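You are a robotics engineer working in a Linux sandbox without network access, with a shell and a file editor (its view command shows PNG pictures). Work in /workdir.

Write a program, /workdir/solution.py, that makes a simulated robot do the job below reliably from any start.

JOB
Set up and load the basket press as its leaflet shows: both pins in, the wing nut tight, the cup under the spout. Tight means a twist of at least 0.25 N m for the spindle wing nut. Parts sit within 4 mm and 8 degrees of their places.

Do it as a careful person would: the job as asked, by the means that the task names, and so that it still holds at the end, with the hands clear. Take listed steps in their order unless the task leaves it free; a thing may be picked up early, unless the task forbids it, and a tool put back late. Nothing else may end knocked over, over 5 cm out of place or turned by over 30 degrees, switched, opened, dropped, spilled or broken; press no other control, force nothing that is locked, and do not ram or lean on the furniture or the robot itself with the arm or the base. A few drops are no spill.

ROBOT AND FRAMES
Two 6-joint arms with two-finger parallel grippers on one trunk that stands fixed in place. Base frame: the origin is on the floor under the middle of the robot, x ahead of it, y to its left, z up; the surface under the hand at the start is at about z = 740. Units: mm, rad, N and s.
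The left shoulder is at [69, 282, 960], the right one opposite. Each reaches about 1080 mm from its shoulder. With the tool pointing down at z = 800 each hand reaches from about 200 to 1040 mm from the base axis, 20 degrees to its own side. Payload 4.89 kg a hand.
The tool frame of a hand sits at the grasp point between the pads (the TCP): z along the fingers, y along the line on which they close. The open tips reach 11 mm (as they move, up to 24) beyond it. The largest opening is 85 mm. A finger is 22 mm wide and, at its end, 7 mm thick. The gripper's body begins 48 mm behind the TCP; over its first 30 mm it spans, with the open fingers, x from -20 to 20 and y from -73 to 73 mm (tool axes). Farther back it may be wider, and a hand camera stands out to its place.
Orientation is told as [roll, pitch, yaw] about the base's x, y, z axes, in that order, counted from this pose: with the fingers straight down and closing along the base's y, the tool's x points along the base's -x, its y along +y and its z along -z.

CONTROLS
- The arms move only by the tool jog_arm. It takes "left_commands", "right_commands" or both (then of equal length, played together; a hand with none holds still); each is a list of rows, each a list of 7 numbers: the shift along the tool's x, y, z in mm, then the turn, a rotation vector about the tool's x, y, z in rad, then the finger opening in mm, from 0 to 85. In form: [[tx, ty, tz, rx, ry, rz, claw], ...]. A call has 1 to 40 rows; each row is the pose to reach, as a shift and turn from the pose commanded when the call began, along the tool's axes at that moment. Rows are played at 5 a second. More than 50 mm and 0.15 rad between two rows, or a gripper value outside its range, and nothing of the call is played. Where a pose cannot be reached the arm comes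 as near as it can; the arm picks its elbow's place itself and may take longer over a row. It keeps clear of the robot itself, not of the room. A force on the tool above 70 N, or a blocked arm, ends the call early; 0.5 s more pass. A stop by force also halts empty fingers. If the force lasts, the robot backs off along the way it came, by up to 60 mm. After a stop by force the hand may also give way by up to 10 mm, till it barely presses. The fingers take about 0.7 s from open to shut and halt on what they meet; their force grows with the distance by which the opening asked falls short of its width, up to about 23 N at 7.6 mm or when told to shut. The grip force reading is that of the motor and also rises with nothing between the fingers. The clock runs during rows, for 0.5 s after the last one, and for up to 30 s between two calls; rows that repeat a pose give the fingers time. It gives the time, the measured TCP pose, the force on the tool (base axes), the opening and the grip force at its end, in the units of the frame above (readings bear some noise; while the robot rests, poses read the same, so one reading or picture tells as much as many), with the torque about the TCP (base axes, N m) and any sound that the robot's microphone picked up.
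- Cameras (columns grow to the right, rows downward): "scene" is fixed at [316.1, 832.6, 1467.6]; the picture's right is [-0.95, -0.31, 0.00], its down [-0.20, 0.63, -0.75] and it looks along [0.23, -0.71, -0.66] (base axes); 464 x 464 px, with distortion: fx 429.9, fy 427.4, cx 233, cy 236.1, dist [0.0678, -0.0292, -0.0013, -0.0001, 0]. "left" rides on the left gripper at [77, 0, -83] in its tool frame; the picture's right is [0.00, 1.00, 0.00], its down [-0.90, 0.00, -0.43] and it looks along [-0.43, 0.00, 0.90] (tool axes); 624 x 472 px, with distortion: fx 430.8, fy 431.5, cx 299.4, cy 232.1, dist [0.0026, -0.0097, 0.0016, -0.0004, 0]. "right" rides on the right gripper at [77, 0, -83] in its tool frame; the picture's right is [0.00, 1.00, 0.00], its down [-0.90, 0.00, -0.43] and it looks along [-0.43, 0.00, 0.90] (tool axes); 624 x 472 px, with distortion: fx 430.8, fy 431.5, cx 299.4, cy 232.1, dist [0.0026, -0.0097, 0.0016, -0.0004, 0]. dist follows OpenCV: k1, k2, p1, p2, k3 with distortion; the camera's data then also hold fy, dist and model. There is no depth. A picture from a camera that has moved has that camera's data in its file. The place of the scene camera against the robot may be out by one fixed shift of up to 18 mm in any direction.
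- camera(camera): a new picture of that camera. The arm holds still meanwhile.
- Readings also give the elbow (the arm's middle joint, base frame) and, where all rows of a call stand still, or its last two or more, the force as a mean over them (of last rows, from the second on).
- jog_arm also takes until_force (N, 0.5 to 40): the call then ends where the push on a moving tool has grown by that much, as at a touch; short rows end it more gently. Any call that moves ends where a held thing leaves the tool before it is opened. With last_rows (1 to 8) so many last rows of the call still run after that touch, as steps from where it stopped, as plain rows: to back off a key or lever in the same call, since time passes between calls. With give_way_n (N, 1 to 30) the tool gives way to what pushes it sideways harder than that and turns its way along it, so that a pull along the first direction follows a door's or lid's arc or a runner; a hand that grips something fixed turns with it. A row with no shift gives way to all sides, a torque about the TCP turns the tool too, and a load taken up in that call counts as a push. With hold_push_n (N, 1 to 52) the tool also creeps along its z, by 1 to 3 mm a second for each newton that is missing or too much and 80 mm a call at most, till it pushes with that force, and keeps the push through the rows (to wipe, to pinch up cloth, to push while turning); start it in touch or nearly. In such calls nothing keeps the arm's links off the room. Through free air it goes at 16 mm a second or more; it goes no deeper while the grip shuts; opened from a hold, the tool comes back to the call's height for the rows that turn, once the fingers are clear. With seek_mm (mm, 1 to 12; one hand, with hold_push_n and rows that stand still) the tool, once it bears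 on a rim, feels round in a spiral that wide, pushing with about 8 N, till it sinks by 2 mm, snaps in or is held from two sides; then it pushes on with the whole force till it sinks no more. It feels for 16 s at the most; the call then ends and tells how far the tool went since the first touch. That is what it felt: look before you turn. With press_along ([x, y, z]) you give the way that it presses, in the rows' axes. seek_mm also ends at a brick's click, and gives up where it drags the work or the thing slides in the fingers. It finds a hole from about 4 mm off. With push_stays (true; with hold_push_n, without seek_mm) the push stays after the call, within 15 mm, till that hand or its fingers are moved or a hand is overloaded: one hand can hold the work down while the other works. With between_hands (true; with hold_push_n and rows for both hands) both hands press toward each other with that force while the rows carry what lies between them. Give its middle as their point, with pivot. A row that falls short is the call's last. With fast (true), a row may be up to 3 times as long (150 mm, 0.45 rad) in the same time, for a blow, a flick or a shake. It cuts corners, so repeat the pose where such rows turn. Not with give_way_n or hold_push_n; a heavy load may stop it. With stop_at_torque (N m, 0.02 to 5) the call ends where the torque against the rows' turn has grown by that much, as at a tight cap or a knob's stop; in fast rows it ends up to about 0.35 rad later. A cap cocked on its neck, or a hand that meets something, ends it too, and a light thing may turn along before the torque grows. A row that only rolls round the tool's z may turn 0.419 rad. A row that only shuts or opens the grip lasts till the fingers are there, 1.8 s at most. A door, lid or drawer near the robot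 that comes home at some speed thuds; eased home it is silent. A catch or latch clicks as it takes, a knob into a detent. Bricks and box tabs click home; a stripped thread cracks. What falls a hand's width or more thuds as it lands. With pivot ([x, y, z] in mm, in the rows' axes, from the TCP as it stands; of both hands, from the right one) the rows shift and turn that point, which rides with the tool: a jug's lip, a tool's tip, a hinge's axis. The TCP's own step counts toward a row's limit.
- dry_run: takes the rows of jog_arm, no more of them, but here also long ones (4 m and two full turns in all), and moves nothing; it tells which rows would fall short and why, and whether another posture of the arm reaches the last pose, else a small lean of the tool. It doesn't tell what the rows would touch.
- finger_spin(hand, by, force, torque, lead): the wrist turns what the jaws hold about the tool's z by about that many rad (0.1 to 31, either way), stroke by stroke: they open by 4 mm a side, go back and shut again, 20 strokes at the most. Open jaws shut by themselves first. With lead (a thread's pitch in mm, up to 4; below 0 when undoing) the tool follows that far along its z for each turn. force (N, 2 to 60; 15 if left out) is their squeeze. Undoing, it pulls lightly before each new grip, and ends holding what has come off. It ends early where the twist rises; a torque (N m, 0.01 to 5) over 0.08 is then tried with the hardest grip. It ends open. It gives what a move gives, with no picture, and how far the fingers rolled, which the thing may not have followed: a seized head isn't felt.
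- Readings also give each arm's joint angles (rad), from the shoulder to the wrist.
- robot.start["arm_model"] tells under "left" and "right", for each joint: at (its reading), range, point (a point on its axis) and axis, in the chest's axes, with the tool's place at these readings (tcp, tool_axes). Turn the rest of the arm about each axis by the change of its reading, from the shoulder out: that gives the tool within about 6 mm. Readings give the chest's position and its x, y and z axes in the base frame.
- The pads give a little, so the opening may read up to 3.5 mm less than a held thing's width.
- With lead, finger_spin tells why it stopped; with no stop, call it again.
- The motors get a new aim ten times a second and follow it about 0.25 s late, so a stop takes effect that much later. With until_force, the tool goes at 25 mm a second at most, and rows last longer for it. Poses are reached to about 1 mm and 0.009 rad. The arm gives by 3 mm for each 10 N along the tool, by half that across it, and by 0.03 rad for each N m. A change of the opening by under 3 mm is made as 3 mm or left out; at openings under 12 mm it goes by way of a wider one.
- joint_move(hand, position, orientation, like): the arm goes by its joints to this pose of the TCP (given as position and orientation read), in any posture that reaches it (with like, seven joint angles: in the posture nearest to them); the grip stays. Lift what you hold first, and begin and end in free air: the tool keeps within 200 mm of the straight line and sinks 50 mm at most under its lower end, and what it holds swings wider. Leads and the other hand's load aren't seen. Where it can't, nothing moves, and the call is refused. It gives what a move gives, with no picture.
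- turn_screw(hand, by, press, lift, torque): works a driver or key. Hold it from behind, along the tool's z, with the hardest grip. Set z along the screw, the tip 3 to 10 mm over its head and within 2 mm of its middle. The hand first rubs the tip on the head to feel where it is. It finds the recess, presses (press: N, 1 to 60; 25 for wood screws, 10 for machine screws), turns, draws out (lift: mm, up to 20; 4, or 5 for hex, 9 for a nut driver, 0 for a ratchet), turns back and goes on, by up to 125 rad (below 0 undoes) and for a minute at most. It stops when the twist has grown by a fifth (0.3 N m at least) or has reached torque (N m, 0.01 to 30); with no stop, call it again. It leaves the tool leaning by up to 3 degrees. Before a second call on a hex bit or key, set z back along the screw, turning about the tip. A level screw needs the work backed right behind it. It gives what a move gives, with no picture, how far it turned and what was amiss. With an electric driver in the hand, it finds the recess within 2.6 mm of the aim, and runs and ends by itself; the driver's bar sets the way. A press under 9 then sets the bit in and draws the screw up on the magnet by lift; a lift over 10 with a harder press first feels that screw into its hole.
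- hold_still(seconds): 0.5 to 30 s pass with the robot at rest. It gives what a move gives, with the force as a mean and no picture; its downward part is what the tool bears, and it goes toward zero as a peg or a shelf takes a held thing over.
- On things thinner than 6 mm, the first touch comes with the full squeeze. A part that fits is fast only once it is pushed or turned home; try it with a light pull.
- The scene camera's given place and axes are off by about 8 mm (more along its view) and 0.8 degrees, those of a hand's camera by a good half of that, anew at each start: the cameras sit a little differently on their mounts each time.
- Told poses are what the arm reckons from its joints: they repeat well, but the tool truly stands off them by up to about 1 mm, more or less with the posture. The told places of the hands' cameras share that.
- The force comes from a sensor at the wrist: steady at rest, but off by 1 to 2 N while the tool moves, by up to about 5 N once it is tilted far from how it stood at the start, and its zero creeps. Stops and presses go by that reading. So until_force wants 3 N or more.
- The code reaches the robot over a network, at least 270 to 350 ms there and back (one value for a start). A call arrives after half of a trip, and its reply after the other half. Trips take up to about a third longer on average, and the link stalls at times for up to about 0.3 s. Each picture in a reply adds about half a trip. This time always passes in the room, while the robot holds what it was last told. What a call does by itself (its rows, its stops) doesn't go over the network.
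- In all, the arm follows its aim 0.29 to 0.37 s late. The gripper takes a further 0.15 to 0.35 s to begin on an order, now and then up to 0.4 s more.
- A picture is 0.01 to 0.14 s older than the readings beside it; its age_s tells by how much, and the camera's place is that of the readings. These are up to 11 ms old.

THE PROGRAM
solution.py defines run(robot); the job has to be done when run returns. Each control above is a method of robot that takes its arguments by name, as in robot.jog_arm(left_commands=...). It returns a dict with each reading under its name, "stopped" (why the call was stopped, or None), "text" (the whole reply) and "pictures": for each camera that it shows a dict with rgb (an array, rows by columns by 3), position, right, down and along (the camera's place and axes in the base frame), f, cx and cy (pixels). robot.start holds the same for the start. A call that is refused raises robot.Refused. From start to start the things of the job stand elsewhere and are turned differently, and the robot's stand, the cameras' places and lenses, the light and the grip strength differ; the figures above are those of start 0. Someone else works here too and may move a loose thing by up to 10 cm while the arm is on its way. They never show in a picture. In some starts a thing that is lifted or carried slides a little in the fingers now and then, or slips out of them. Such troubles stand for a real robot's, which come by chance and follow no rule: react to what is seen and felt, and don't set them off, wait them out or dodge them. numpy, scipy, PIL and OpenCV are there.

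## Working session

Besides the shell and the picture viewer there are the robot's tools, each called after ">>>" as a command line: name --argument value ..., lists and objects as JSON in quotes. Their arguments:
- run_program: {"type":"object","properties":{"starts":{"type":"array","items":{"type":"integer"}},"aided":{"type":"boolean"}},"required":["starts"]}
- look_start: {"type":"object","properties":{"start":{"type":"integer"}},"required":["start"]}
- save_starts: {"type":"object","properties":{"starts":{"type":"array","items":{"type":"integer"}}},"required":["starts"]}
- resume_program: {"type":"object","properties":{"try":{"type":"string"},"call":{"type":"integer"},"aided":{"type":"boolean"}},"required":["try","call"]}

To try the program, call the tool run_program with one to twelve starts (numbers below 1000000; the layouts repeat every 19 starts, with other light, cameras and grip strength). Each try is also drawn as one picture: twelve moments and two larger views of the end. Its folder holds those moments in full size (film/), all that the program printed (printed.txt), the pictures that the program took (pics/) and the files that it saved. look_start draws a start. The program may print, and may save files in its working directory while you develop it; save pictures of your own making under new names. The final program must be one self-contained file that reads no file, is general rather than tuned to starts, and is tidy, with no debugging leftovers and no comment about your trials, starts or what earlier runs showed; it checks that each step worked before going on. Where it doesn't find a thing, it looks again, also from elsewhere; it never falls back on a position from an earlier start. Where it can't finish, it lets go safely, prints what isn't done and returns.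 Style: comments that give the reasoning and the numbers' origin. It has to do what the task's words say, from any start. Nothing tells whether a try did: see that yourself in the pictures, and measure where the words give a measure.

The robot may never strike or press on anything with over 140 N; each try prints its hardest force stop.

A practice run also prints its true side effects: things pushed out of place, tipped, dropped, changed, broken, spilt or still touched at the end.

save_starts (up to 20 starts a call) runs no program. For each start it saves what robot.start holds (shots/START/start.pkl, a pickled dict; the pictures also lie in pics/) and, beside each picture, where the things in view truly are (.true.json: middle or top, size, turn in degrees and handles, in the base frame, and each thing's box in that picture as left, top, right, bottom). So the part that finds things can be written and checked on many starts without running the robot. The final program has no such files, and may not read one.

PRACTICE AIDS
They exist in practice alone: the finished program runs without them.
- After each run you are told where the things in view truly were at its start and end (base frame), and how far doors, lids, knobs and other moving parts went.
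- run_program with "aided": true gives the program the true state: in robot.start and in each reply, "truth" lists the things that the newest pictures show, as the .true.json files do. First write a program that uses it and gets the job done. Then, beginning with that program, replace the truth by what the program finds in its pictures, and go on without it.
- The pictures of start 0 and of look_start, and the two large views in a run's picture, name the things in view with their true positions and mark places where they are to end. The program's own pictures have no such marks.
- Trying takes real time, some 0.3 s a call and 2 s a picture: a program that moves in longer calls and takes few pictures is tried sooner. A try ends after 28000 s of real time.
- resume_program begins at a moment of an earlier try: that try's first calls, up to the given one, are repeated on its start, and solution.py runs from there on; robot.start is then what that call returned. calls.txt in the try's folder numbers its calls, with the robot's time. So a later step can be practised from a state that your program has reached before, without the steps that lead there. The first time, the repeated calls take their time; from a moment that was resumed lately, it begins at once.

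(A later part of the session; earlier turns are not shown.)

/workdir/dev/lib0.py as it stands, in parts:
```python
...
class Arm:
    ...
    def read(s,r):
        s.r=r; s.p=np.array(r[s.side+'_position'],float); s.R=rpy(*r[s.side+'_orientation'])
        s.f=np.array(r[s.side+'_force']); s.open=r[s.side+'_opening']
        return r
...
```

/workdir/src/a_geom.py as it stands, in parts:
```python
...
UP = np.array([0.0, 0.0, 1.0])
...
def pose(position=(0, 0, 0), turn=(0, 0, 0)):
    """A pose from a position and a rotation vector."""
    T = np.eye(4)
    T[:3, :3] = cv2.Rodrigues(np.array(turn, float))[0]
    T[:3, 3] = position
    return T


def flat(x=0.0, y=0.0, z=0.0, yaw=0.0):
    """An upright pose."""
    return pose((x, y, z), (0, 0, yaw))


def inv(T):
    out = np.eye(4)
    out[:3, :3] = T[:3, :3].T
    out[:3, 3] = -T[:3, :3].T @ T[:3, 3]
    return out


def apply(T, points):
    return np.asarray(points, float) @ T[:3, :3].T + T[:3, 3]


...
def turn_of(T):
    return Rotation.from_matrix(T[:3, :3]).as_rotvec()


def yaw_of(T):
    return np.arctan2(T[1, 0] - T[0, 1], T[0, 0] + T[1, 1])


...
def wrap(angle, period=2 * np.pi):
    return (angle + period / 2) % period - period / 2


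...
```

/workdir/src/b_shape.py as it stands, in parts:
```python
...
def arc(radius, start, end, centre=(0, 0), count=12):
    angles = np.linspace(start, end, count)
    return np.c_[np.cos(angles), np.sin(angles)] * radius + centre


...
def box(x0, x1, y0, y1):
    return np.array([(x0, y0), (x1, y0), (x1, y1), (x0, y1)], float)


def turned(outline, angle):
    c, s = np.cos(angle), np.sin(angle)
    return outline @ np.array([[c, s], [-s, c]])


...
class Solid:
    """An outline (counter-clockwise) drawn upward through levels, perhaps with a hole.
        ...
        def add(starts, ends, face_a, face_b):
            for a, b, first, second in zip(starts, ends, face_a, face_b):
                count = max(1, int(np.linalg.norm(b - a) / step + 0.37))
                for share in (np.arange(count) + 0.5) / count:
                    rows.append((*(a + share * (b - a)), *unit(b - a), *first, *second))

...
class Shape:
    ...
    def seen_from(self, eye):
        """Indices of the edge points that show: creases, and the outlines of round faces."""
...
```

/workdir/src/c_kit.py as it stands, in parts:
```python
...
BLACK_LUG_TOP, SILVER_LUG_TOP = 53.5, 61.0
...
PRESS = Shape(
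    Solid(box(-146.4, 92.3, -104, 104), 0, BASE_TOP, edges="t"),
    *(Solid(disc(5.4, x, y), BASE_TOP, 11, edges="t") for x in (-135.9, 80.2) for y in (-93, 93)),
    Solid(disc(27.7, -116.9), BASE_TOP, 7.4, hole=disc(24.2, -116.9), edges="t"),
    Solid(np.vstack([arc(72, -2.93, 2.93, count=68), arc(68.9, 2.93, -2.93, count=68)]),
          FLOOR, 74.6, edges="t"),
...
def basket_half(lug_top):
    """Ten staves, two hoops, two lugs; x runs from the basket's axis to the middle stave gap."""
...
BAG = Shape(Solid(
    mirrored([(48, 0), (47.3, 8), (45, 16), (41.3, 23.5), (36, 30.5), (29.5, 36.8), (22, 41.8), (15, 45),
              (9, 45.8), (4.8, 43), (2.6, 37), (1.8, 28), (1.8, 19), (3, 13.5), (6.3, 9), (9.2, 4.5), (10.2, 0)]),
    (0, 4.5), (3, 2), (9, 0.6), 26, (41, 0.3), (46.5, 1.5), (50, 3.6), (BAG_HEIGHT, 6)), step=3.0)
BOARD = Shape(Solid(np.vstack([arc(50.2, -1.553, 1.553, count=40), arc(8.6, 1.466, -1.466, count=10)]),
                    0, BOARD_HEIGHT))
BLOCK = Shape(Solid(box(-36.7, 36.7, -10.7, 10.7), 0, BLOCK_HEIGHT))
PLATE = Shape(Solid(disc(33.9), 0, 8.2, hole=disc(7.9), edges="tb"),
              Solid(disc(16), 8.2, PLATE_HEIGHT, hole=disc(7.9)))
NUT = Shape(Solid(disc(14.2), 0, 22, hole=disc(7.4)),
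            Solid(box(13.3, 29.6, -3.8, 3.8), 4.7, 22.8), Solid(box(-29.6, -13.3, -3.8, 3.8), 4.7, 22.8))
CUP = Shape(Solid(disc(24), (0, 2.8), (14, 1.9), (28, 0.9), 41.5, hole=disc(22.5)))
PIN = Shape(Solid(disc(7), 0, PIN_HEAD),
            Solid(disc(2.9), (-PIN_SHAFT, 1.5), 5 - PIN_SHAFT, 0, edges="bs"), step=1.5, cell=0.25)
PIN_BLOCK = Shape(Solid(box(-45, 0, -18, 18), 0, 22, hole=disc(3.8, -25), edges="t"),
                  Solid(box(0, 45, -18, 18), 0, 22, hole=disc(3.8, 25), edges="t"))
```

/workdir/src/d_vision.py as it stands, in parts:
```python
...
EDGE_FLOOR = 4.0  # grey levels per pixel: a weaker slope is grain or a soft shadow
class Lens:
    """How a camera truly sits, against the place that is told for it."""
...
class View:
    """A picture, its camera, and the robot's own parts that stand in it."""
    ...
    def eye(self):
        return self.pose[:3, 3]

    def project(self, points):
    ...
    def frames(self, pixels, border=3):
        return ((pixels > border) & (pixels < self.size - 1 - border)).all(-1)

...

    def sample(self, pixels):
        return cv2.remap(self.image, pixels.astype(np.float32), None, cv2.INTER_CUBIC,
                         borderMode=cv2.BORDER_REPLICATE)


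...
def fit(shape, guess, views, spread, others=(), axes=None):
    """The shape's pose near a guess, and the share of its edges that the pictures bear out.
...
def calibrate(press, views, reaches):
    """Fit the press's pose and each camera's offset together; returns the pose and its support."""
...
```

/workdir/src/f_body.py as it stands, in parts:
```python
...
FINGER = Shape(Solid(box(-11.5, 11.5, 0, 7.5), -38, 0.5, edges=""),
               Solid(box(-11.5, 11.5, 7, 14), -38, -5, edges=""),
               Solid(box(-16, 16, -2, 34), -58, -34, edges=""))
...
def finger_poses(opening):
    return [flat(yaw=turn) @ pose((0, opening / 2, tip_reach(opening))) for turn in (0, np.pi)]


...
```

View /workdir/view/a.png

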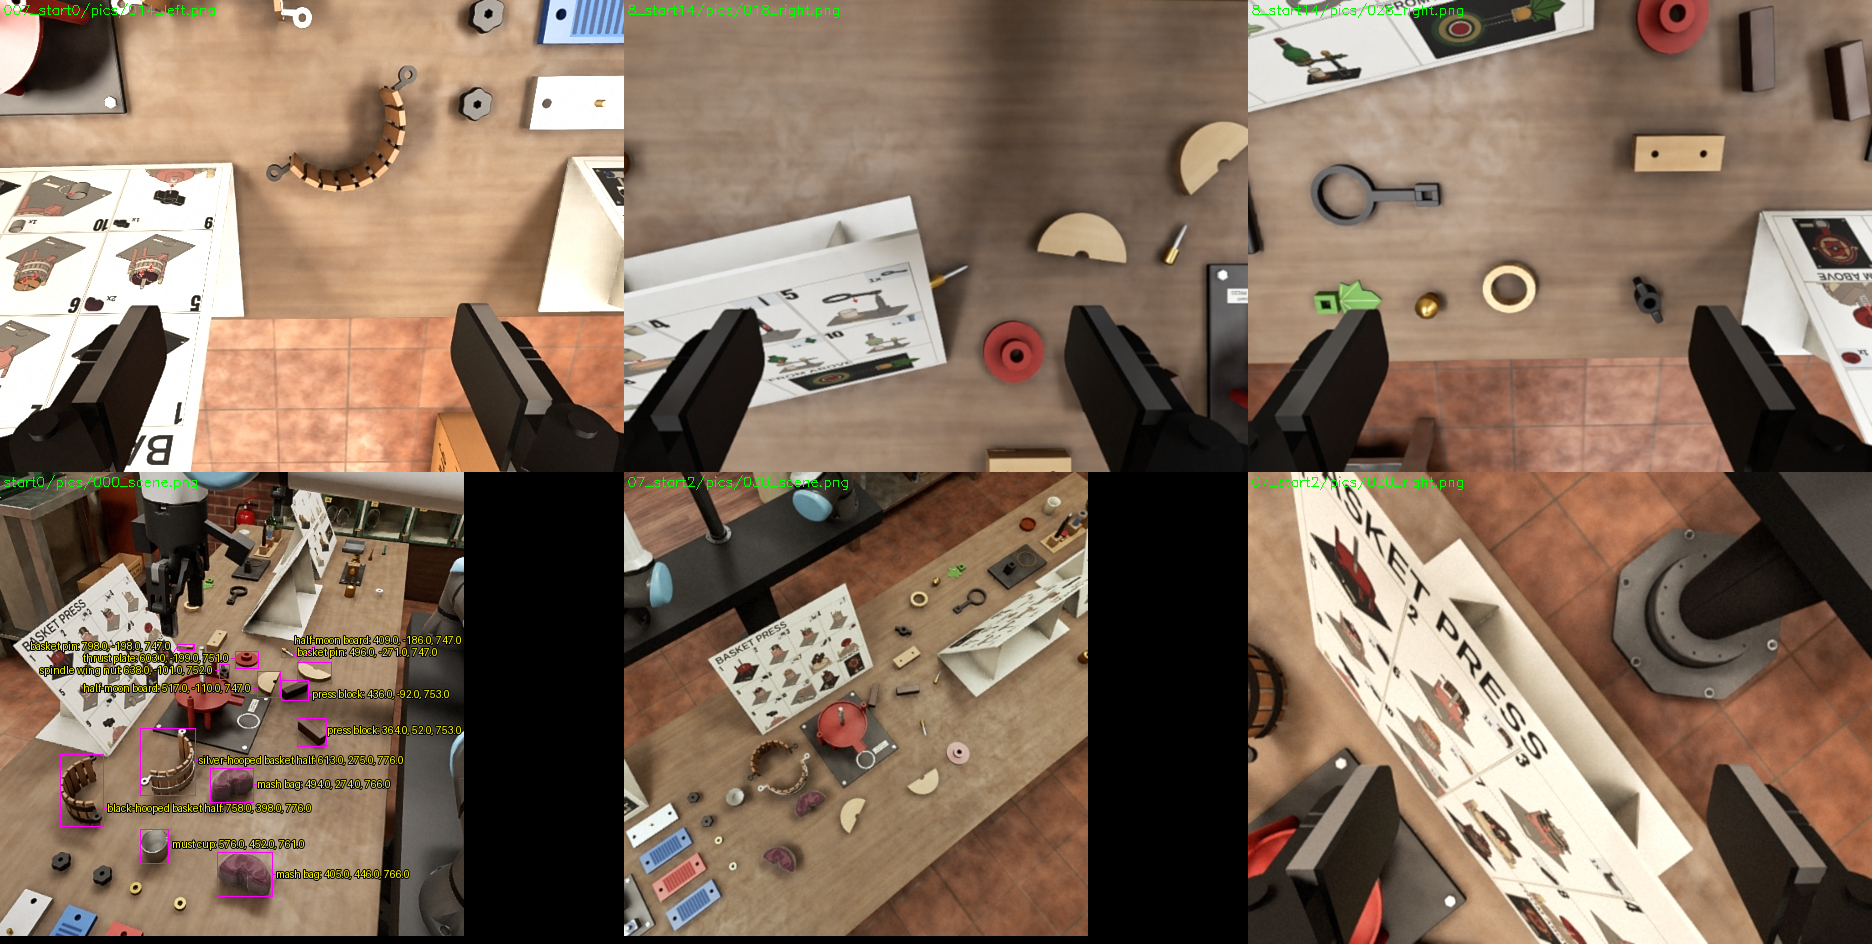

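```bash
cd /workdir; cat > src/e_find.py <<'E'
# --------------------------------------------------------------------------------------
# Finding: the pictures are laid out as maps of level planes, and each kind's outline is
# slid and turned over the maps of the heights at which its edges lie.
# --------------------------------------------------------------------------------------
class Kind:
    """A sort of thing: its shape, how it rests on the table, and how often it repeats in a turn."""

    def __init__(self, name, shape, repeats=1, rest=np.eye(4), cell=2.0):
        self.name, self.shape, self.repeats, self.rest, self.cell = name, shape, repeats, rest, cell
        seen = shape.seen_from(apply(inv(rest), 3000 * UP))
        points, along = apply(rest, shape.points[seen]), shape.along[seen] @ rest[:3, :3].T
        level = np.abs(along[:, 2]) < 0.95
        self.points, self.headings = points[level], np.arctan2(along[level, 1], along[level, 0])
        self.radius = np.linalg.norm(self.points[:, :2], axis=1).max()


class Chart:
    """Bird's-eye maps of a part of the table, made from several views."""

    def __init__(self, views, low, high, cell):
        self.views, self.low, self.cell = views, np.array(low[:2], float), cell
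        self.grid = np.stack(np.meshgrid(*(np.arange(a, b, cell) for a, b in zip(low[:2], high[:2])), indexing="ij"), -1)
        self.layers = {}

    def layer(self, z):
        """Per cell: the edge there as a vector at twice its angle, at most 1 long, and the colour."""
        if z not in self.layers:
            points = np.dstack([self.grid, np.full(self.grid.shape[:2], z)])
            total = np.zeros((*points.shape[:2], 6), np.float32)
            for view in self.views:
                colour, seen = view.laid_out(points, self.cell)
                down, right = (cv2.Sobel(colour, -1, *order, scale=1 / 8) for order in ((0, 1), (1, 0)))
                edge = np.dstack([(right ** 2 - down ** 2).sum(2), -2 * (down * right).sum(2)])
                edge /= np.linalg.norm(edge, axis=2, keepdims=True) + (2.5 * EDGE_FLOOR) ** 2
                total += np.dstack([edge, colour, np.ones(seen.shape, np.float32)]) * seen[..., None]
            self.layers[z] = total[..., :5] / np.maximum(total[..., 5:], 1)
        return self.layers[z]

    def matches(self, kind, table, count):
        """The likeliest poses of a kind on the table, with their scores."""
        half = int(kind.radius / self.cell) + 2
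        rise = 4 * self.cell  # heights are rounded to this
        heights = np.round(kind.points[:, 2] / rise) * rise
        turns = int(2 * np.pi / kind.repeats * kind.radius / (2 * self.cell)) + 1 if kind.repeats else 1
        best, best_yaw = np.zeros((2, *self.grid.shape[:2]), np.float32)
        maps = {z: cv2.copyMakeBorder(np.ascontiguousarray(self.layer(table + z)[..., :2]), *[half] * 4, cv2.BORDER_CONSTANT)
                for z in set(heights)}
        for yaw in np.arange(turns) * 2 * np.pi / max(kind.repeats, 1) / turns:
            cells = np.rint(turned(kind.points[:, :2], yaw) / self.cell).astype(int) + half
            doubled = np.c_[np.cos(2 * (kind.headings + yaw)), np.sin(2 * (kind.headings + yaw))]
            score = 0
            for z, field in maps.items():
                pattern = np.zeros((2 * half + 1, 2 * half + 1, 2), np.float32)
                np.add.at(pattern, tuple(cells[heights == z].T), doubled[heights == z])
                score = score + cv2.matchTemplate(field, pattern, cv2.TM_CCORR) / len(cells)
            best_yaw[score > best] = yaw
            best = np.maximum(best, score)
        peaks = np.argwhere((best == ndimage.maximum_filter(best, 7)) & (best > 0.1))
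        peaks = sorted(map(tuple, peaks), key=lambda peak: -best[peak])[:count]
        return [(flat(*self.grid[peak], table, best_yaw[peak]) @ kind.rest, float(best[peak])) for peak in peaks]


E
python - <<'E'
import re
s=open('/workdir/src/d_vision.py').read()
s=s.replace('''    def sample(self, pixels):
''','''    @functools.cached_property
    def open_pixels(self):
        """1 where the picture shows the room, 0 on the fingers and at its border."""
        mask = np.pad(np.ones(self.size[::-1] - 8, np.uint8), 4)
        for shape, T in self.blockers:
            for solid in shape.solids:
                corners = apply(T, [(*xy, z) for xy in solid.outline for z, _ in solid.levels])
                if apply(inv(self.pose), corners)[:, 2].min() > 10:
                    cv2.fillConvexPoly(mask, cv2.convexHull(self.project(corners).astype(np.int32)), 0)
        return cv2.erode(mask, np.ones((9, 9), np.uint8))

    def laid_out(self, points, cell):
        """The colours at a grid of points that lie cell mm apart, and which of them are in sight."""
        pixels = self.project(points).astype(np.float32)
        blur = 0.35 * cell * self.focal[0] / abs(self.eye[2] - points[0, 0, 2])
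        colour = cv2.remap(cv2.GaussianBlur(self.image, (0, 0), blur), pixels, None, cv2.INTER_LINEAR)
        return colour, cv2.remap(self.open_pixels, pixels, None, cv2.INTER_NEAREST)

    def sample(self, pixels):
''')
open('/workdir/src/d_vision.py','w').write(s)
E
cat > dev/L.py <<'E'
# load the sources into one namespace, plus helpers for offline work
import pickle,glob,json,sys,time
for _f in sorted(glob.glob('/workdir/src/[a-z]_*.py')): exec(compile(open(_f).read(),_f,'exec'))
np.set_printoptions(precision=2,suppress=True,linewidth=170)
def load_survey(n):
    L=pickle.load(open(f'/workdir/dev/surv/{n}.pkl','rb'))
    lens={s:Lens() for s in('left','right','scene')}
    views=[View(l['pic'],lens[l['side']],[(FINGER,l['tool']@T) for T in finger_poses(85)] if 'tool' in l else []) for l in L]
    truth={}
    for f in glob.glob(f'/workdir/shots/{n}/pics/*.true.json'):
        for t in json.load(open(f))['things']: truth[(t['name'],tuple(t['centre']))]=t
    for l in L:
        for t in l['truth'] or []: truth[(t['name'],tuple(t['centre']))]=t
    return views,lens,list(truth.values())
def draw(view,items,scale=1):
    im=cv2.resize(np.clip(view.image,0,255).astype(np.uint8)[...,::-1],None,fx=scale,fy=scale,interpolation=cv2.INTER_CUBIC).copy()
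    for shape,T in items:
        idx=shape.seen_from(apply(inv(T),view.eye))
        for p in view.project(apply(T,shape.points[idx])):
            if abs(p).max()<5000: cv2.circle(im,tuple(np.rint((p+.5)*scale-.5).astype(int).tolist()),0 if scale<2 else 1,(0,255,0),-1)
    return im
def tile(ims,cols,out='/workdir/view/a.png',scale=1):
    h=max(i.shape[0] for i in ims); w=max(i.shape[1] for i in ims)
    M=np.zeros((-(-len(ims)//cols)*h,cols*w,3),np.uint8)
    for k,i in enumerate(ims): r,c=divmod(k,cols); M[r*h:r*h+i.shape[0],c*w:c*w+i.shape[1]]=i
    if scale!=1: M=cv2.resize(M,None,fx=scale,fy=scale,interpolation=cv2.INTER_AREA)
    cv2.imwrite(out,M)
E
cat > dev/t2.py <<'E'
exec(open('/workdir/dev/L.py').read())
K=Kind('press',PRESS,cell=5)
out={}
for n in range(19):
    views,lens,truth=load_survey(n); t=time.time()
    ch=Chart(views[:-1],(250,-600),(1150,600),K.cell)
    m=ch.matches(K,740,3); t1=time.time()-t
    P,s0=fit(PRESS,m[0][0],views[:-1],(5,5,.01,1e-5,1e-5,.04))
    P,s=calibrate(P,views,(10,8,6,5,4,3,3,2,2))
    print(n,[(T[:2,3],round(yaw_of(T),2),round(s_,2)) for T,s_ in m[:2]],P[:3,3],round(yaw_of(P),3),round(s0,2),round(s,2),round(t1,1),round(time.time()-t,1))
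    print('     ',[(l.offset[:3,3],turn_of(l.offset)*100) for l in lens.values()])
    out[n]=(P,{k:l.offset for k,l in lens.items()})
pickle.dump(out,open('/workdir/dev/surv/cal.pkl','wb'))
E
python dev/t2.py 2>&1 | sed 's/array//g; s/np.float64//g'
```

```text
0 [(([635.,  65.]), (0.0), 0.43), (([580.,  60.]), (3.11), 0.24)] [635.36  61.34 739.4 ] 0.0 0.35 0.79 2.6 4.2
      [(([-0.58,  0.91, -8.02]), ([-0.  , -0.85,  0.72])), (([ 5.96,  0.17, -7.16]), ([-0.66, -0.47,  0.88])), (([ 1.92, -4.38,  5.25]), ([ 1.12,  0.63, -1.38]))]
1 [(([640., -40.]), (0.0), 0.53), (([580., -40.]), (-3.11), 0.26)] [635.69 -39.91 737.55] -0.0 0.57 0.79 2.5 4.1
      [(([-0.52, -0.52,  1.88]), ([ 0.03, -0.07,  0.35])), (([ 0.05, -1.69, -2.24]), ([ 0.39, -0.65, -0.63])), (([5.66, 2.9 , 5.15]), ([-1.3 ,  1.33,  1.04]))]
2 [(([760., -60.]), (3.11), 0.46), (([815., -60.]), (0.0), 0.27)] [764.64 -58.91 741.1 ] 3.141 0.44 0.78 2.4 4.0
      [(([ 4.42,  3.37, -7.2 ]), ([-0.38,  0.06,  0.39])), (([-1.4 ,  6.48,  1.25]), ([0.25, 0.26, 0.33])), (([-0.2 , -0.46,  6.73]), ([-0.57, -0.34,  0.44]))]
3 [(([635., 110.]), (0.0), 0.46), (([580., 105.]), (-3.11), 0.23)] [635.39 109.73 738.8 ] 0.001 0.38 0.79 2.4 3.8
      [(([ 2.49, -1.  , -8.4 ]), ([-0.06,  0.54, -1.26])), (([-2.27, -3.16,  2.17]), ([-0.07,  0.01, -0.46])), (([-3.51, -4.2 ,  5.24]), ([ 0.62, -0.59, -0.15]))]
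4 [(([635.,   5.]), (0.0), 0.48), (([580.,   5.]), (3.11), 0.25)] [635.7    9.85 740.63] 0.0 0.45 0.8 2.3 3.8
      [(([ 3.85,  0.13, -1.77]), ([0.48, 0.43, 0.02])), (([-1.42,  3.21,  3.7 ]), ([0.22, 0.8 , 0.43])), (([-1.2 ,  4.26,  1.56]), ([-0.86, -0.34,  0.59]))]
5 [(([830., -40.]), (0.0), 0.47), (([775., -40.]), (-3.11), 0.24)] [834.2  -39.74 739.73] 0.0 0.51 0.77 2.2 3.6
      [(([-3.31,  3.29, -5.33]), ([-0.5 ,  0.35, -0.47])), (([-1.42,  2.3 , -0.74]), ([ 0.42,  0.03, -0.16])), (([ 1.83, -2.17,  8.21]), ([-0.89,  0.36,  0.33]))]
6 [(([630.,  15.]), (0.0), 0.44), (([575.,  15.]), (3.11), 0.23)] [634.07  10.64 740.39] 0.001 0.39 0.79 2.2 3.7
      [(([ -2.34,  -0.35, -12.01]), ([-0.59, -0.18, -0.82])), (([-1.5 ,  3.44, -1.74]), ([-1.06,  0.08, -0.39])), (([ 1.91, -1.59,  4.72]), ([ 1.04,  1.41, -0.92]))]
7 [(([640.,  60.]), (0.0), 0.41), (([ 580., -495.]), (-1.56), 0.2)] [635.46  59.22 740.57] 0.001 0.36 0.77 2.2 3.6
      [(([-5.88, -0.4 , -5.4 ]), ([ 1.15, -0.69,  0.27])), (([-4.97, -0.11, -0.73]), ([ 0.22,  0.41, -0.31])), (([-3.85,  1.05,  7.02]), ([-0.4 , -0.53,  0.46]))]
8 [(([635., 110.]), (0.0), 0.43), (([585., 105.]), (3.11), 0.21)] [636.38 108.7  737.81] -0.001 0.37 0.78 2.2 3.5
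      [(([-3.94, -0.65, 12.76]), ([ 0.31, -0.31,  0.93])), (([-1.8 ,  0.49, -4.13]), ([-0.19,  0.91,  0.39])), (([-3.73,  0.59,  7.03]), ([-0.15, -0.76, -0.17]))]
9 [(([625., 115.]), (0.0), 0.42), (([575., 115.]), (3.11), 0.22)] [632.72 110.79 742.27] 0.0 0.4 0.64 2.2 3.5
      [(([ 0.71,  2.47, -1.21]), ([-1.04,  0.57, -0.34])), (([-3.26, -4.73, -3.14]), ([-0.25,  0.21,  0.71])), (([2.32, 0.79, 2.4 ]), ([0.67, 0.15, 0.7 ]))]
10 [(([685.,  10.]), (0.0), 0.44), (([ 610., -495.]), (1.56), 0.23)] [685.34   9.22 738.39] -0.0 0.42 0.79 2.2 3.7
      [(([ 0.66, -1.95, -1.06]), ([-0.5 , -0.74,  0.14])), (([ 0.51,  2.62, -1.59]), ([-0.72,  0.09, -0.  ])), (([-1.52, -2.61, 10.41]), ([-0.42, -0.28, -0.3 ]))]
11 [(([735.,  60.]), (0.0), 0.42), (([680.,  60.]), (-3.11), 0.25)] [735.15  59.98 739.02] 0.0 0.33 0.77 2.3 3.9
      [(([-2.06,  3.1 , -0.99]), ([-0.44, -0.04,  0.64])), (([-1.9 , -1.63,  0.16]), ([0.68, 0.67, 0.35])), (([1.31, 5.56, 5.42]), ([-1.39,  0.06, -0.74]))]
12 [(([735., 105.]), (0.0), 0.46), (([675., 100.]), (3.11), 0.24)] [735.61 110.14 740.73] 0.001 0.45 0.8 2.3 3.8
      [(([ 1.98,  3.33, -3.57]), ([ 0.4 ,  0.96, -0.27])), (([2.6 , 2.11, 8.03]), ([-0.4 ,  0.52,  0.11])), (([-5.29,  0.91,  4.56]), ([-0.06, -0.21, -1.72]))]
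13 [(([685., 110.]), (0.0), 0.48), (([625., 110.]), (-3.11), 0.24)] [686.1  110.17 740.82] 0.0 0.39 0.76 2.3 3.8
      [(([ 3.45,  3.68, -1.7 ]), ([-0.47, -0.09,  0.4 ])), (([1.94, 2.09, 5.39]), ([ 0.27, -0.16,  0.15])), (([-2.76,  0.77,  9.74]), ([-0.47, -0.16, -0.27]))]
14 [(([690., 105.]), (0.0), 0.44), (([630., 100.]), (3.11), 0.24)] [685.04 109.1  737.75] 0.001 0.37 0.79 2.4 3.9
      [(([ 5.11, -1.66, -8.06]), ([0.38, 0.53, 0.96])), (([ 1.92,  0.37, -0.59]), ([0.33, 1.17, 0.44])), (([-0.55, -0.47,  5.62]), ([-0.39,  0.42, -0.48]))]
15 [(([635.,  10.]), (0.0), 0.52), (([580.,  10.]), (3.11), 0.25)] [635.8   10.45 740.7 ] 0.0 0.44 0.7 2.4 4.0
      [(([-1.52,  1.21, -1.37]), ([ 0.83, -0.12, -0.47])), (([-1.46,  1.56, 10.86]), ([-0.22,  0.87,  0.33])), (([-0.01, -0.94, -1.57]), ([ 0.47,  0.02, -0.61]))]
16 [(([680.,  65.]), (0.0), 0.45), (([ 605., -415.]), (1.45), 0.23)] [685.58  61.16 741.44] -0.001 0.38 0.84 2.3 3.8
      [(([-2.39, -0.73, -8.01]), ([-0.65, -0.19,  0.44])), (([-1.32,  6.89,  3.47]), ([0.23, 0.65, 0.71])), (([-3.27,  0.7 ,  7.19]), ([-0.58, -1.04, -0.08]))]
17 [(([635.,  60.]), (0.0), 0.42), (([ 560., -445.]), (1.56), 0.24)] [634.99  60.08 740.05] 0.0 0.32 0.75 2.3 4.0
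      [(([-8.27,  3.57,  7.71]), ([-0.44, -0.31,  0.33])), (([ 1.08, -1.7 ,  6.51]), ([-0.63,  0.51, -0.14])), (([-5.68,  0.85,  4.48]), ([-0.06, -1.42, -0.22]))]
18 [(([640., -40.]), (0.0), 0.48), (([605., 520.]), (-0.11), 0.22)] [635.81 -41.3  740.51] -0.001 0.43 0.81 2.7 4.5
      [(([ 4.97, -2.76,  0.59]), ([ 0.32,  0.35, -0.18])), (([-4.11, -0.94, -2.58]), ([ 0.56,  0.13, -0.32])), (([0.93, 3.53, 4.31]), ([-1.15, -0.56, -0.52]))]
```

```bash
cd /workdir; cat >> dev/L.py <<'E'
def calibrated_survey(n):
    views,lens,truth=load_survey(n)
    P,offs=pickle.load(open('/workdir/dev/surv/cal.pkl','rb'))[n]
    for k in lens: lens[k].offset=offs[k]
    return views,lens,truth,P
def true_pose(t):
    x,y,z=t['centre']; a=np.radians(t['yaw']); n=t['name']
    if 'half' in n and 'board' not in n: return flat(x,y,740,a+np.pi/2)@flat(-26)
    if 'bag' in n: return flat(x,y,740,a+np.pi/2)@flat(-25.5)
    if 'board' in n: return flat(x,y,740,a+np.pi/2)@flat(-25.5)
    if n=='press block': return flat(x,y,740,a-np.pi/2)
    if n=='basket pin': return flat(x,y,z,a-np.pi/2)@pose(turn=(0,np.pi/2,0))@flat(z=7)
    return flat(x,y,740,a)
E
cat > dev/t3.py <<'E'
exec(open('/workdir/dev/L.py').read())
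LYING=flat(z=7)@pose(turn=(0,np.pi/2,0))
KS={'black-hooped basket half':Kind('black',basket_half(BLACK_LUG_TOP)),'silver-hooped basket half':Kind('silver',basket_half(SILVER_LUG_TOP)),
'mash bag':Kind('bag',BAG),'half-moon board':Kind('board',BOARD),'press block':Kind('block',BLOCK,2),'thrust plate':Kind('plate',PLATE,0),
'spindle wing nut':Kind('nut',NUT,2),'must cup':Kind('cup',CUP,0),'basket pin':Kind('pin',PIN,1,LYING),'pin block':Kind('pinblock',PIN_BLOCK,2)}
for n in map(int,sys.argv[1:]):
    views,lens,truth,P=calibrated_survey(n); t=time.time()
    ch=Chart(views[:-1],(250,-600),(1150,600),2.0)
    line=f'{n}: '
    for name,K in KS.items():
        t0=time.time()
        m=ch.matches(K,P[2,3],8)
        tp=[true_pose(t_) for t_ in truth if t_['name']==name]
        def ok(T):
            for U in tp:
                d=np.linalg.norm(apply(T,K.shape.middle)[:2]-apply(U,K.shape.middle)[:2])
                a=yaw_of(T@inv(K.rest))-yaw_of(U@inv(K.rest))
                if d<7 and (K.repeats==0 or abs(wrap(a,2*np.pi/K.repeats))<0.25): return True
        line+=f"\n  {K.name:8s} {len(tp)} "+' '.join(f"{'*' if ok(T) else ''}{s:.2f}" for T,s in m)+f' ({time.time()-t0:.1f}s)'
    print(line)
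E
python dev/t3.py 0 1 14 18
```

```text
0: 
  black    1 0.46 *0.37 0.34 0.23 0.22 0.22 0.21 0.19 (22.1s)
  silver   1 *0.50 0.34 0.32 0.30 0.23 0.23 0.22 0.22 (21.5s)
  bag      2 *0.67 0.60 0.58 0.51 0.45 0.43 0.41 0.40 (1.7s)
  board    2 *0.82 *0.75 0.50 0.49 0.47 0.47 0.46 0.46 (4.6s)
  block    2 *0.56 *0.55 0.53 0.52 0.49 0.49 0.48 0.47 (0.7s)
  plate    1 *0.74 0.59 0.27 0.27 0.27 0.25 0.25 0.25 (0.1s)
  nut      1 *0.53 0.44 0.39 0.36 0.32 0.32 0.29 0.27 (1.1s)
  cup      1 *0.83 0.81 0.79 0.45 0.44 0.44 0.43 0.42 (0.3s)
  pin      2 *0.64 0.61 0.61 0.60 0.58 *0.57 0.56 0.56 (2.3s)
  pinblock 1 *0.69 0.37 0.37 0.34 0.31 0.31 0.30 0.29 (0.8s)
1: 
  black    1 *0.47 0.43 0.35 0.28 0.27 0.26 0.24 0.23 (23.2s)
  silver   1 *0.48 0.45 0.34 0.29 0.27 0.26 0.26 0.26 (20.3s)
  bag      2 0.62 0.57 0.54 0.53 0.48 0.47 0.47 0.47 (1.5s)
  board    2 *0.83 *0.78 0.63 0.59 0.59 0.58 0.55 0.54 (3.9s)
  block    2 *0.74 *0.67 0.56 0.56 0.53 0.52 0.51 0.51 (0.6s)
  plate    1 *0.75 0.56 0.35 0.33 0.32 0.31 0.30 0.30 (0.0s)
  nut      1 *0.54 0.41 0.39 0.31 0.31 0.30 0.29 0.29 (1.0s)
  cup      1 0.83 0.81 *0.77 0.57 0.57 0.55 0.50 0.50 (0.3s)
  pin      2 *0.63 *0.61 0.58 0.56 0.56 0.55 0.54 0.54 (2.1s)
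  pinblock 1 *0.70 0.54 0.54 0.51 0.50 0.49 0.49 0.49 (0.8s)
14: 
  black    1 0.43 0.32 *0.32 0.25 0.21 0.20 0.20 0.18 (22.0s)
  silver   1 *0.52 0.33 0.29 0.25 0.24 0.21 0.19 0.19 (20.5s)
  bag      2 0.61 0.59 0.47 0.39 0.39 0.39 0.38 0.38 (1.5s)
  board    2 *0.84 *0.81 0.46 0.46 0.46 0.45 0.45 0.44 (4.2s)
  block    2 *0.63 *0.60 0.54 0.52 0.50 0.49 0.49 0.48 (0.7s)
  plate    1 *0.69 0.59 0.54 0.30 0.29 0.28 0.28 0.26 (0.0s)
  nut      1 *0.57 0.43 0.40 0.35 0.32 0.31 0.29 0.29 (1.0s)
  cup      1 0.84 0.82 *0.71 0.68 0.41 0.41 0.41 0.39 (0.3s)
  pin      2 *0.56 0.56 0.55 0.54 0.54 *0.53 0.53 0.50 (2.0s)
  pinblock 1 *0.66 0.36 0.36 0.35 0.35 0.34 0.34 0.33 (0.8s)
18: 
  black    1 *0.52 0.46 0.35 0.25 0.25 0.24 0.24 0.24 (22.4s)
  silver   1 *0.50 0.45 0.34 0.26 0.25 0.25 0.24 0.24 (20.8s)
  bag      2 0.61 0.57 0.54 0.53 0.50 0.48 0.48 0.47 (1.6s)
  board    2 *0.82 *0.79 0.62 0.60 0.60 0.60 0.58 0.58 (4.1s)
  block    2 *0.65 *0.62 0.55 0.53 0.52 0.49 0.48 0.48 (0.7s)
  plate    1 *0.75 0.56 0.34 0.32 0.29 0.29 0.28 0.28 (0.1s)
  nut      1 *0.55 0.40 0.38 0.30 0.30 0.29 0.28 0.27 (1.0s)
  cup      1 0.82 0.79 *0.77 0.55 0.55 0.54 0.54 0.53 (0.3s)
  pin      2 *0.56 0.55 0.55 *0.55 0.54 0.53 0.52 0.51 (2.2s)
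  pinblock 1 *0.70 0.53 0.53 0.51 0.50 0.48 0.48 0.47 (0.8s)
```

```bash
cd /workdir; cat > dev/t4.py <<'E'
exec(open('/workdir/dev/L.py').read())
def ring(r,z,a=0,b=2*np.pi,c=(0,0)): return np.c_[arc(r,a,b,c,12),np.full(12,z)]
PR={'black-hooped basket half':[np.vstack([ring(5.8,53.5,c=(0,y)) for y in(-77,77)]),np.c_[arc(56.2,-4.5*np.pi/10,4.5*np.pi/10,count=10),np.full(10,71.6)]],
'silver-hooped basket half':[np.vstack([ring(5.8,61,c=(0,y)) for y in(-77,77)])],
'mash bag':[np.vstack([ring(r,52,-1.2,1.2) for r in(20,28,35)])],'half-moon board':[np.vstack([ring(r,14,-1.2,1.2) for r in(20,28,40)])],
'press block':[np.c_[np.linspace(-28,28,12),np.zeros(12),np.full(12,26)]],'thrust plate':[ring(27,8)],'spindle wing nut':[ring(11,22)],'must cup':[ring(10,30)],
'basket pin':[np.c_[np.full(5,-6),np.zeros(5),np.linspace(4,13,5)],np.c_[np.full(5,-3),np.zeros(5),np.linspace(-24,-6,5)]],'pin block':[np.c_[np.linspace(-15,15,12),np.zeros(12),np.full(12,22)]],
'star nut':[ring(9,20)],'cork ring':[ring(24,18)]}
S={}
def feat(c): l=np.log(np.array(c)+8); return np.array([l.mean(),l[0]-l[1],l[2]-l[1]])
for n in range(19):
    views,lens,truth,P=calibrated_survey(n)
    g=np.stack(np.meshgrid(np.arange(-300,130,10),np.arange(-450,450,10),[0],indexing='ij'),-1).reshape(-1,3)
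    g=apply(P,g); tab={}
    for s in('left','right'):
        cs=[]
        for v in views:
            if v.lens is lens[s]:
                px=v.project(g); px=px[v.frames(px)].astype(int); px=px[v.open_pixels[px[:,1],px[:,0]]>0]
                cs.append(v.image[px[:,1],px[:,0]])
        tab[id(lens[s])]=np.median(np.vstack(cs),0)
    print(n,[t.round() for t in tab.values()],end='; ')
    for t in truth:
        for k,pr in enumerate(PR.get(t['name'],[])):
            pts=apply(true_pose(t),pr)
            for v in views[:-1]:
                px=v.project(pts)
                if v.frames(px).all() and v.open_pixels[px[:,1].astype(int),px[:,0].astype(int)].all():
                    c=np.median(v.sample(px[None])[0],0)
                    S.setdefault((t['name'],k),[]).append(feat(c)-feat(tab[id(v.lens)]))
print()
for k,v in S.items():
    v=np.array(v); print(k,len(v),*[np.percentile(v[:,i],[2,15,50,85,98]) for i in range(3)])
E
python dev/t4.py | sed 's/array//g'
```

```text
0 [([197., 158., 125.], dtype=float32), ([145., 110.,  86.], dtype=float32)]; 1 [([169., 134., 105.], dtype=float32), ([155., 118.,  90.], dtype=float32)]; 2 [([161., 126.,  97.], dtype=float32), ([175., 134., 102.], dtype=float32)]; 3 [([145., 106.,  83.], dtype=float32), ([118.,  87.,  68.], dtype=float32)]; 4 [([151., 117.,  93.], dtype=float32), ([140., 104.,  81.], dtype=float32)]; 5 [([143., 114.,  94.], dtype=float32), ([152., 116.,  98.], dtype=float32)]; 6 [([132., 106.,  92.], dtype=float32), ([153., 123., 101.], dtype=float32)]; 7 [([119.,  92.,  72.], dtype=float32), ([114.,  85.,  67.], dtype=float32)]; 8 [([180., 153., 125.], dtype=float32), ([146., 117.,  92.], dtype=float32)]; 9 [([198., 154., 120.], dtype=float32), ([135., 103.,  79.], dtype=float32)]; 10 [([144., 122., 101.],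 dtype=float32), ([160., 125., 101.], dtype=float32)]; 11 [([174., 138., 111.], dtype=float32), ([172., 132., 103.], dtype=float32)]; 12 [([121.,  94.,  73.], dtype=float32), ([140., 105.,  77.], dtype=float32)]; 13 [([133.,  99.,  77.], dtype=float32), ([126., 101.,  82.], dtype=float32)]; 14 [([157., 122., 102.], dtype=float32), ([135., 110.,  94.], dtype=float32)]; 15 [([171., 133., 102.], dtype=float32), ([172., 127.,  98.], dtype=float32)]; 16 [([169., 133., 103.], dtype=float32), ([160., 123.,  97.], dtype=float32)]; 17 [([164., 132., 106.], dtype=float32), ([133., 110.,  92.], dtype=float32)]; 18 [([176., 142., 113.], dtype=float32), ([161., 122.,  96.], dtype=float32)]; 
('black-hooped basket half', 0) 28 [-0.6  -0.43 -0.33 -0.16 -0.07] [-0.16 -0.15 -0.11 -0.08 -0.06] [0.05 0.08 0.11 0.12 0.13]
('black-hooped basket half', 1) 25 [0.07 0.13 0.21 0.33 0.37] [-0.06 -0.03 -0.01  0.03  0.06] [-0.12 -0.1  -0.07 -0.03  0.02]
('silver-hooped basket half', 0) 30 [0.46 0.5  0.59 0.7  0.73] [-0.25 -0.23 -0.2  -0.18 -0.16] [0.13 0.15 0.2  0.21 0.23]
('basket pin', 0) 152 [-0.23  0.14  0.4   0.59  0.79] [-0.26 -0.2  -0.12 -0.03  0.08] [-0.58 -0.45 -0.15  0.04  0.14]
('basket pin', 1) 151 [0.06 0.22 0.47 0.63 0.79] [-0.25 -0.22 -0.19 -0.15 -0.07] [-0.17  0.11  0.16  0.19  0.2 ]
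('mash bag', 0) 78 [-0.47 -0.38 -0.3  -0.22 -0.16] [0.14 0.16 0.2  0.23 0.25] [0.25 0.25 0.27 0.28 0.3 ]
('half-moon board', 0) 107 [0.13 0.35 0.47 0.57 0.63] [-0.19 -0.16 -0.12 -0.08 -0.01] [-0.13 -0.08  0.01  0.06  0.09]
('press block', 0) 117 [-0.75 -0.32 -0.03  0.19  0.36] [-0.16 -0.11 -0.04  0.04  0.1 ] [-0.05  0.02  0.07  0.12  0.14]
('thrust plate', 0) 51 [-0.3  -0.21  0.02  0.44  0.65] [-0.11  0.01  0.38  0.66  0.69] [0.06 0.07 0.11 0.15 0.18]
('must cup', 0) 30 [-0.24  0.02  0.2   0.35  0.45] [-0.19 -0.19 -0.17 -0.15 -0.14] [0.1  0.11 0.12 0.14 0.16]
('spindle wing nut', 0) 62 [-0.74 -0.56 -0.27  0.03  0.2 ] [-0.22 -0.19 -0.17 -0.14 -0.12] [0.1  0.12 0.13 0.15 0.15]
('star nut', 0) 39 [-0.62 -0.41 -0.05  0.13  0.26] [-0.2  -0.19 -0.17 -0.13 -0.11] [0.13 0.14 0.15 0.16 0.18]
('pin block', 0) 61 [0.21 0.33 0.42 0.54 0.66] [-0.17 -0.14 -0.1  -0.06 -0.02] [-0.13 -0.1  -0.03  0.05  0.09]
('cork ring', 0) 15 [0.46 0.52 0.58 0.67 0.73] [-0.22 -0.18 -0.14 -0.12 -0.11] [-0.07 -0.06 -0.03  0.03  0.05]
```

```bash
cd /workdir; cat > dev/t5.py <<'E'
exec(open('/workdir/dev/L.py').read())
def leaflet(top=141):
    return Shape(Solid(np.array([(0,0),(3,0),(top+2,264),(top,265.)]),-210,210),Solid(box(0,193,0,2),-210,210),step=8,cell=1.0)
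REST=flat(-96.5)@pose(turn=(np.pi/2,0,0))
ims=[]
for n,vs in((0,(3,4,10)),(2,(1,6,10)),(14,(5,8,10))):
    views,lens,truth,P=calibrated_survey(n)
    Ts=[flat(*t['centre'][:2],740,np.radians(t['yaw']+90))@REST for t in truth if 'leaflet' in t['name']]
    for k in vs: ims.append(draw(views[k],[(leaflet(),T) for T in Ts]))
    for top in (135,141,147,153,160): print(n,top,[round(fit(leaflet(top),T,views,(2,2,.5,.002,.002,.01))[1],2) for T in Ts])
tile(ims,3)
E
python dev/t5.py
```

```text
0 135 [0.52, 0.66]
0 141 [0.52, 0.68]
0 147 [0.53, 0.71]
0 153 [0.57, 0.7]
0 160 [0.53, 0.64]
2 135 [0.68, 0.65]
2 141 [0.68, 0.67]
2 147 [0.76, 0.69]
2 153 [0.71, 0.71]
2 160 [0.63, 0.61]
14 135 [0.76, 0.7]
14 141 [0.74, 0.73]
14 147 [0.76, 0.78]
14 153 [0.79, 0.74]
14 160 [0.71, 0.7]
```

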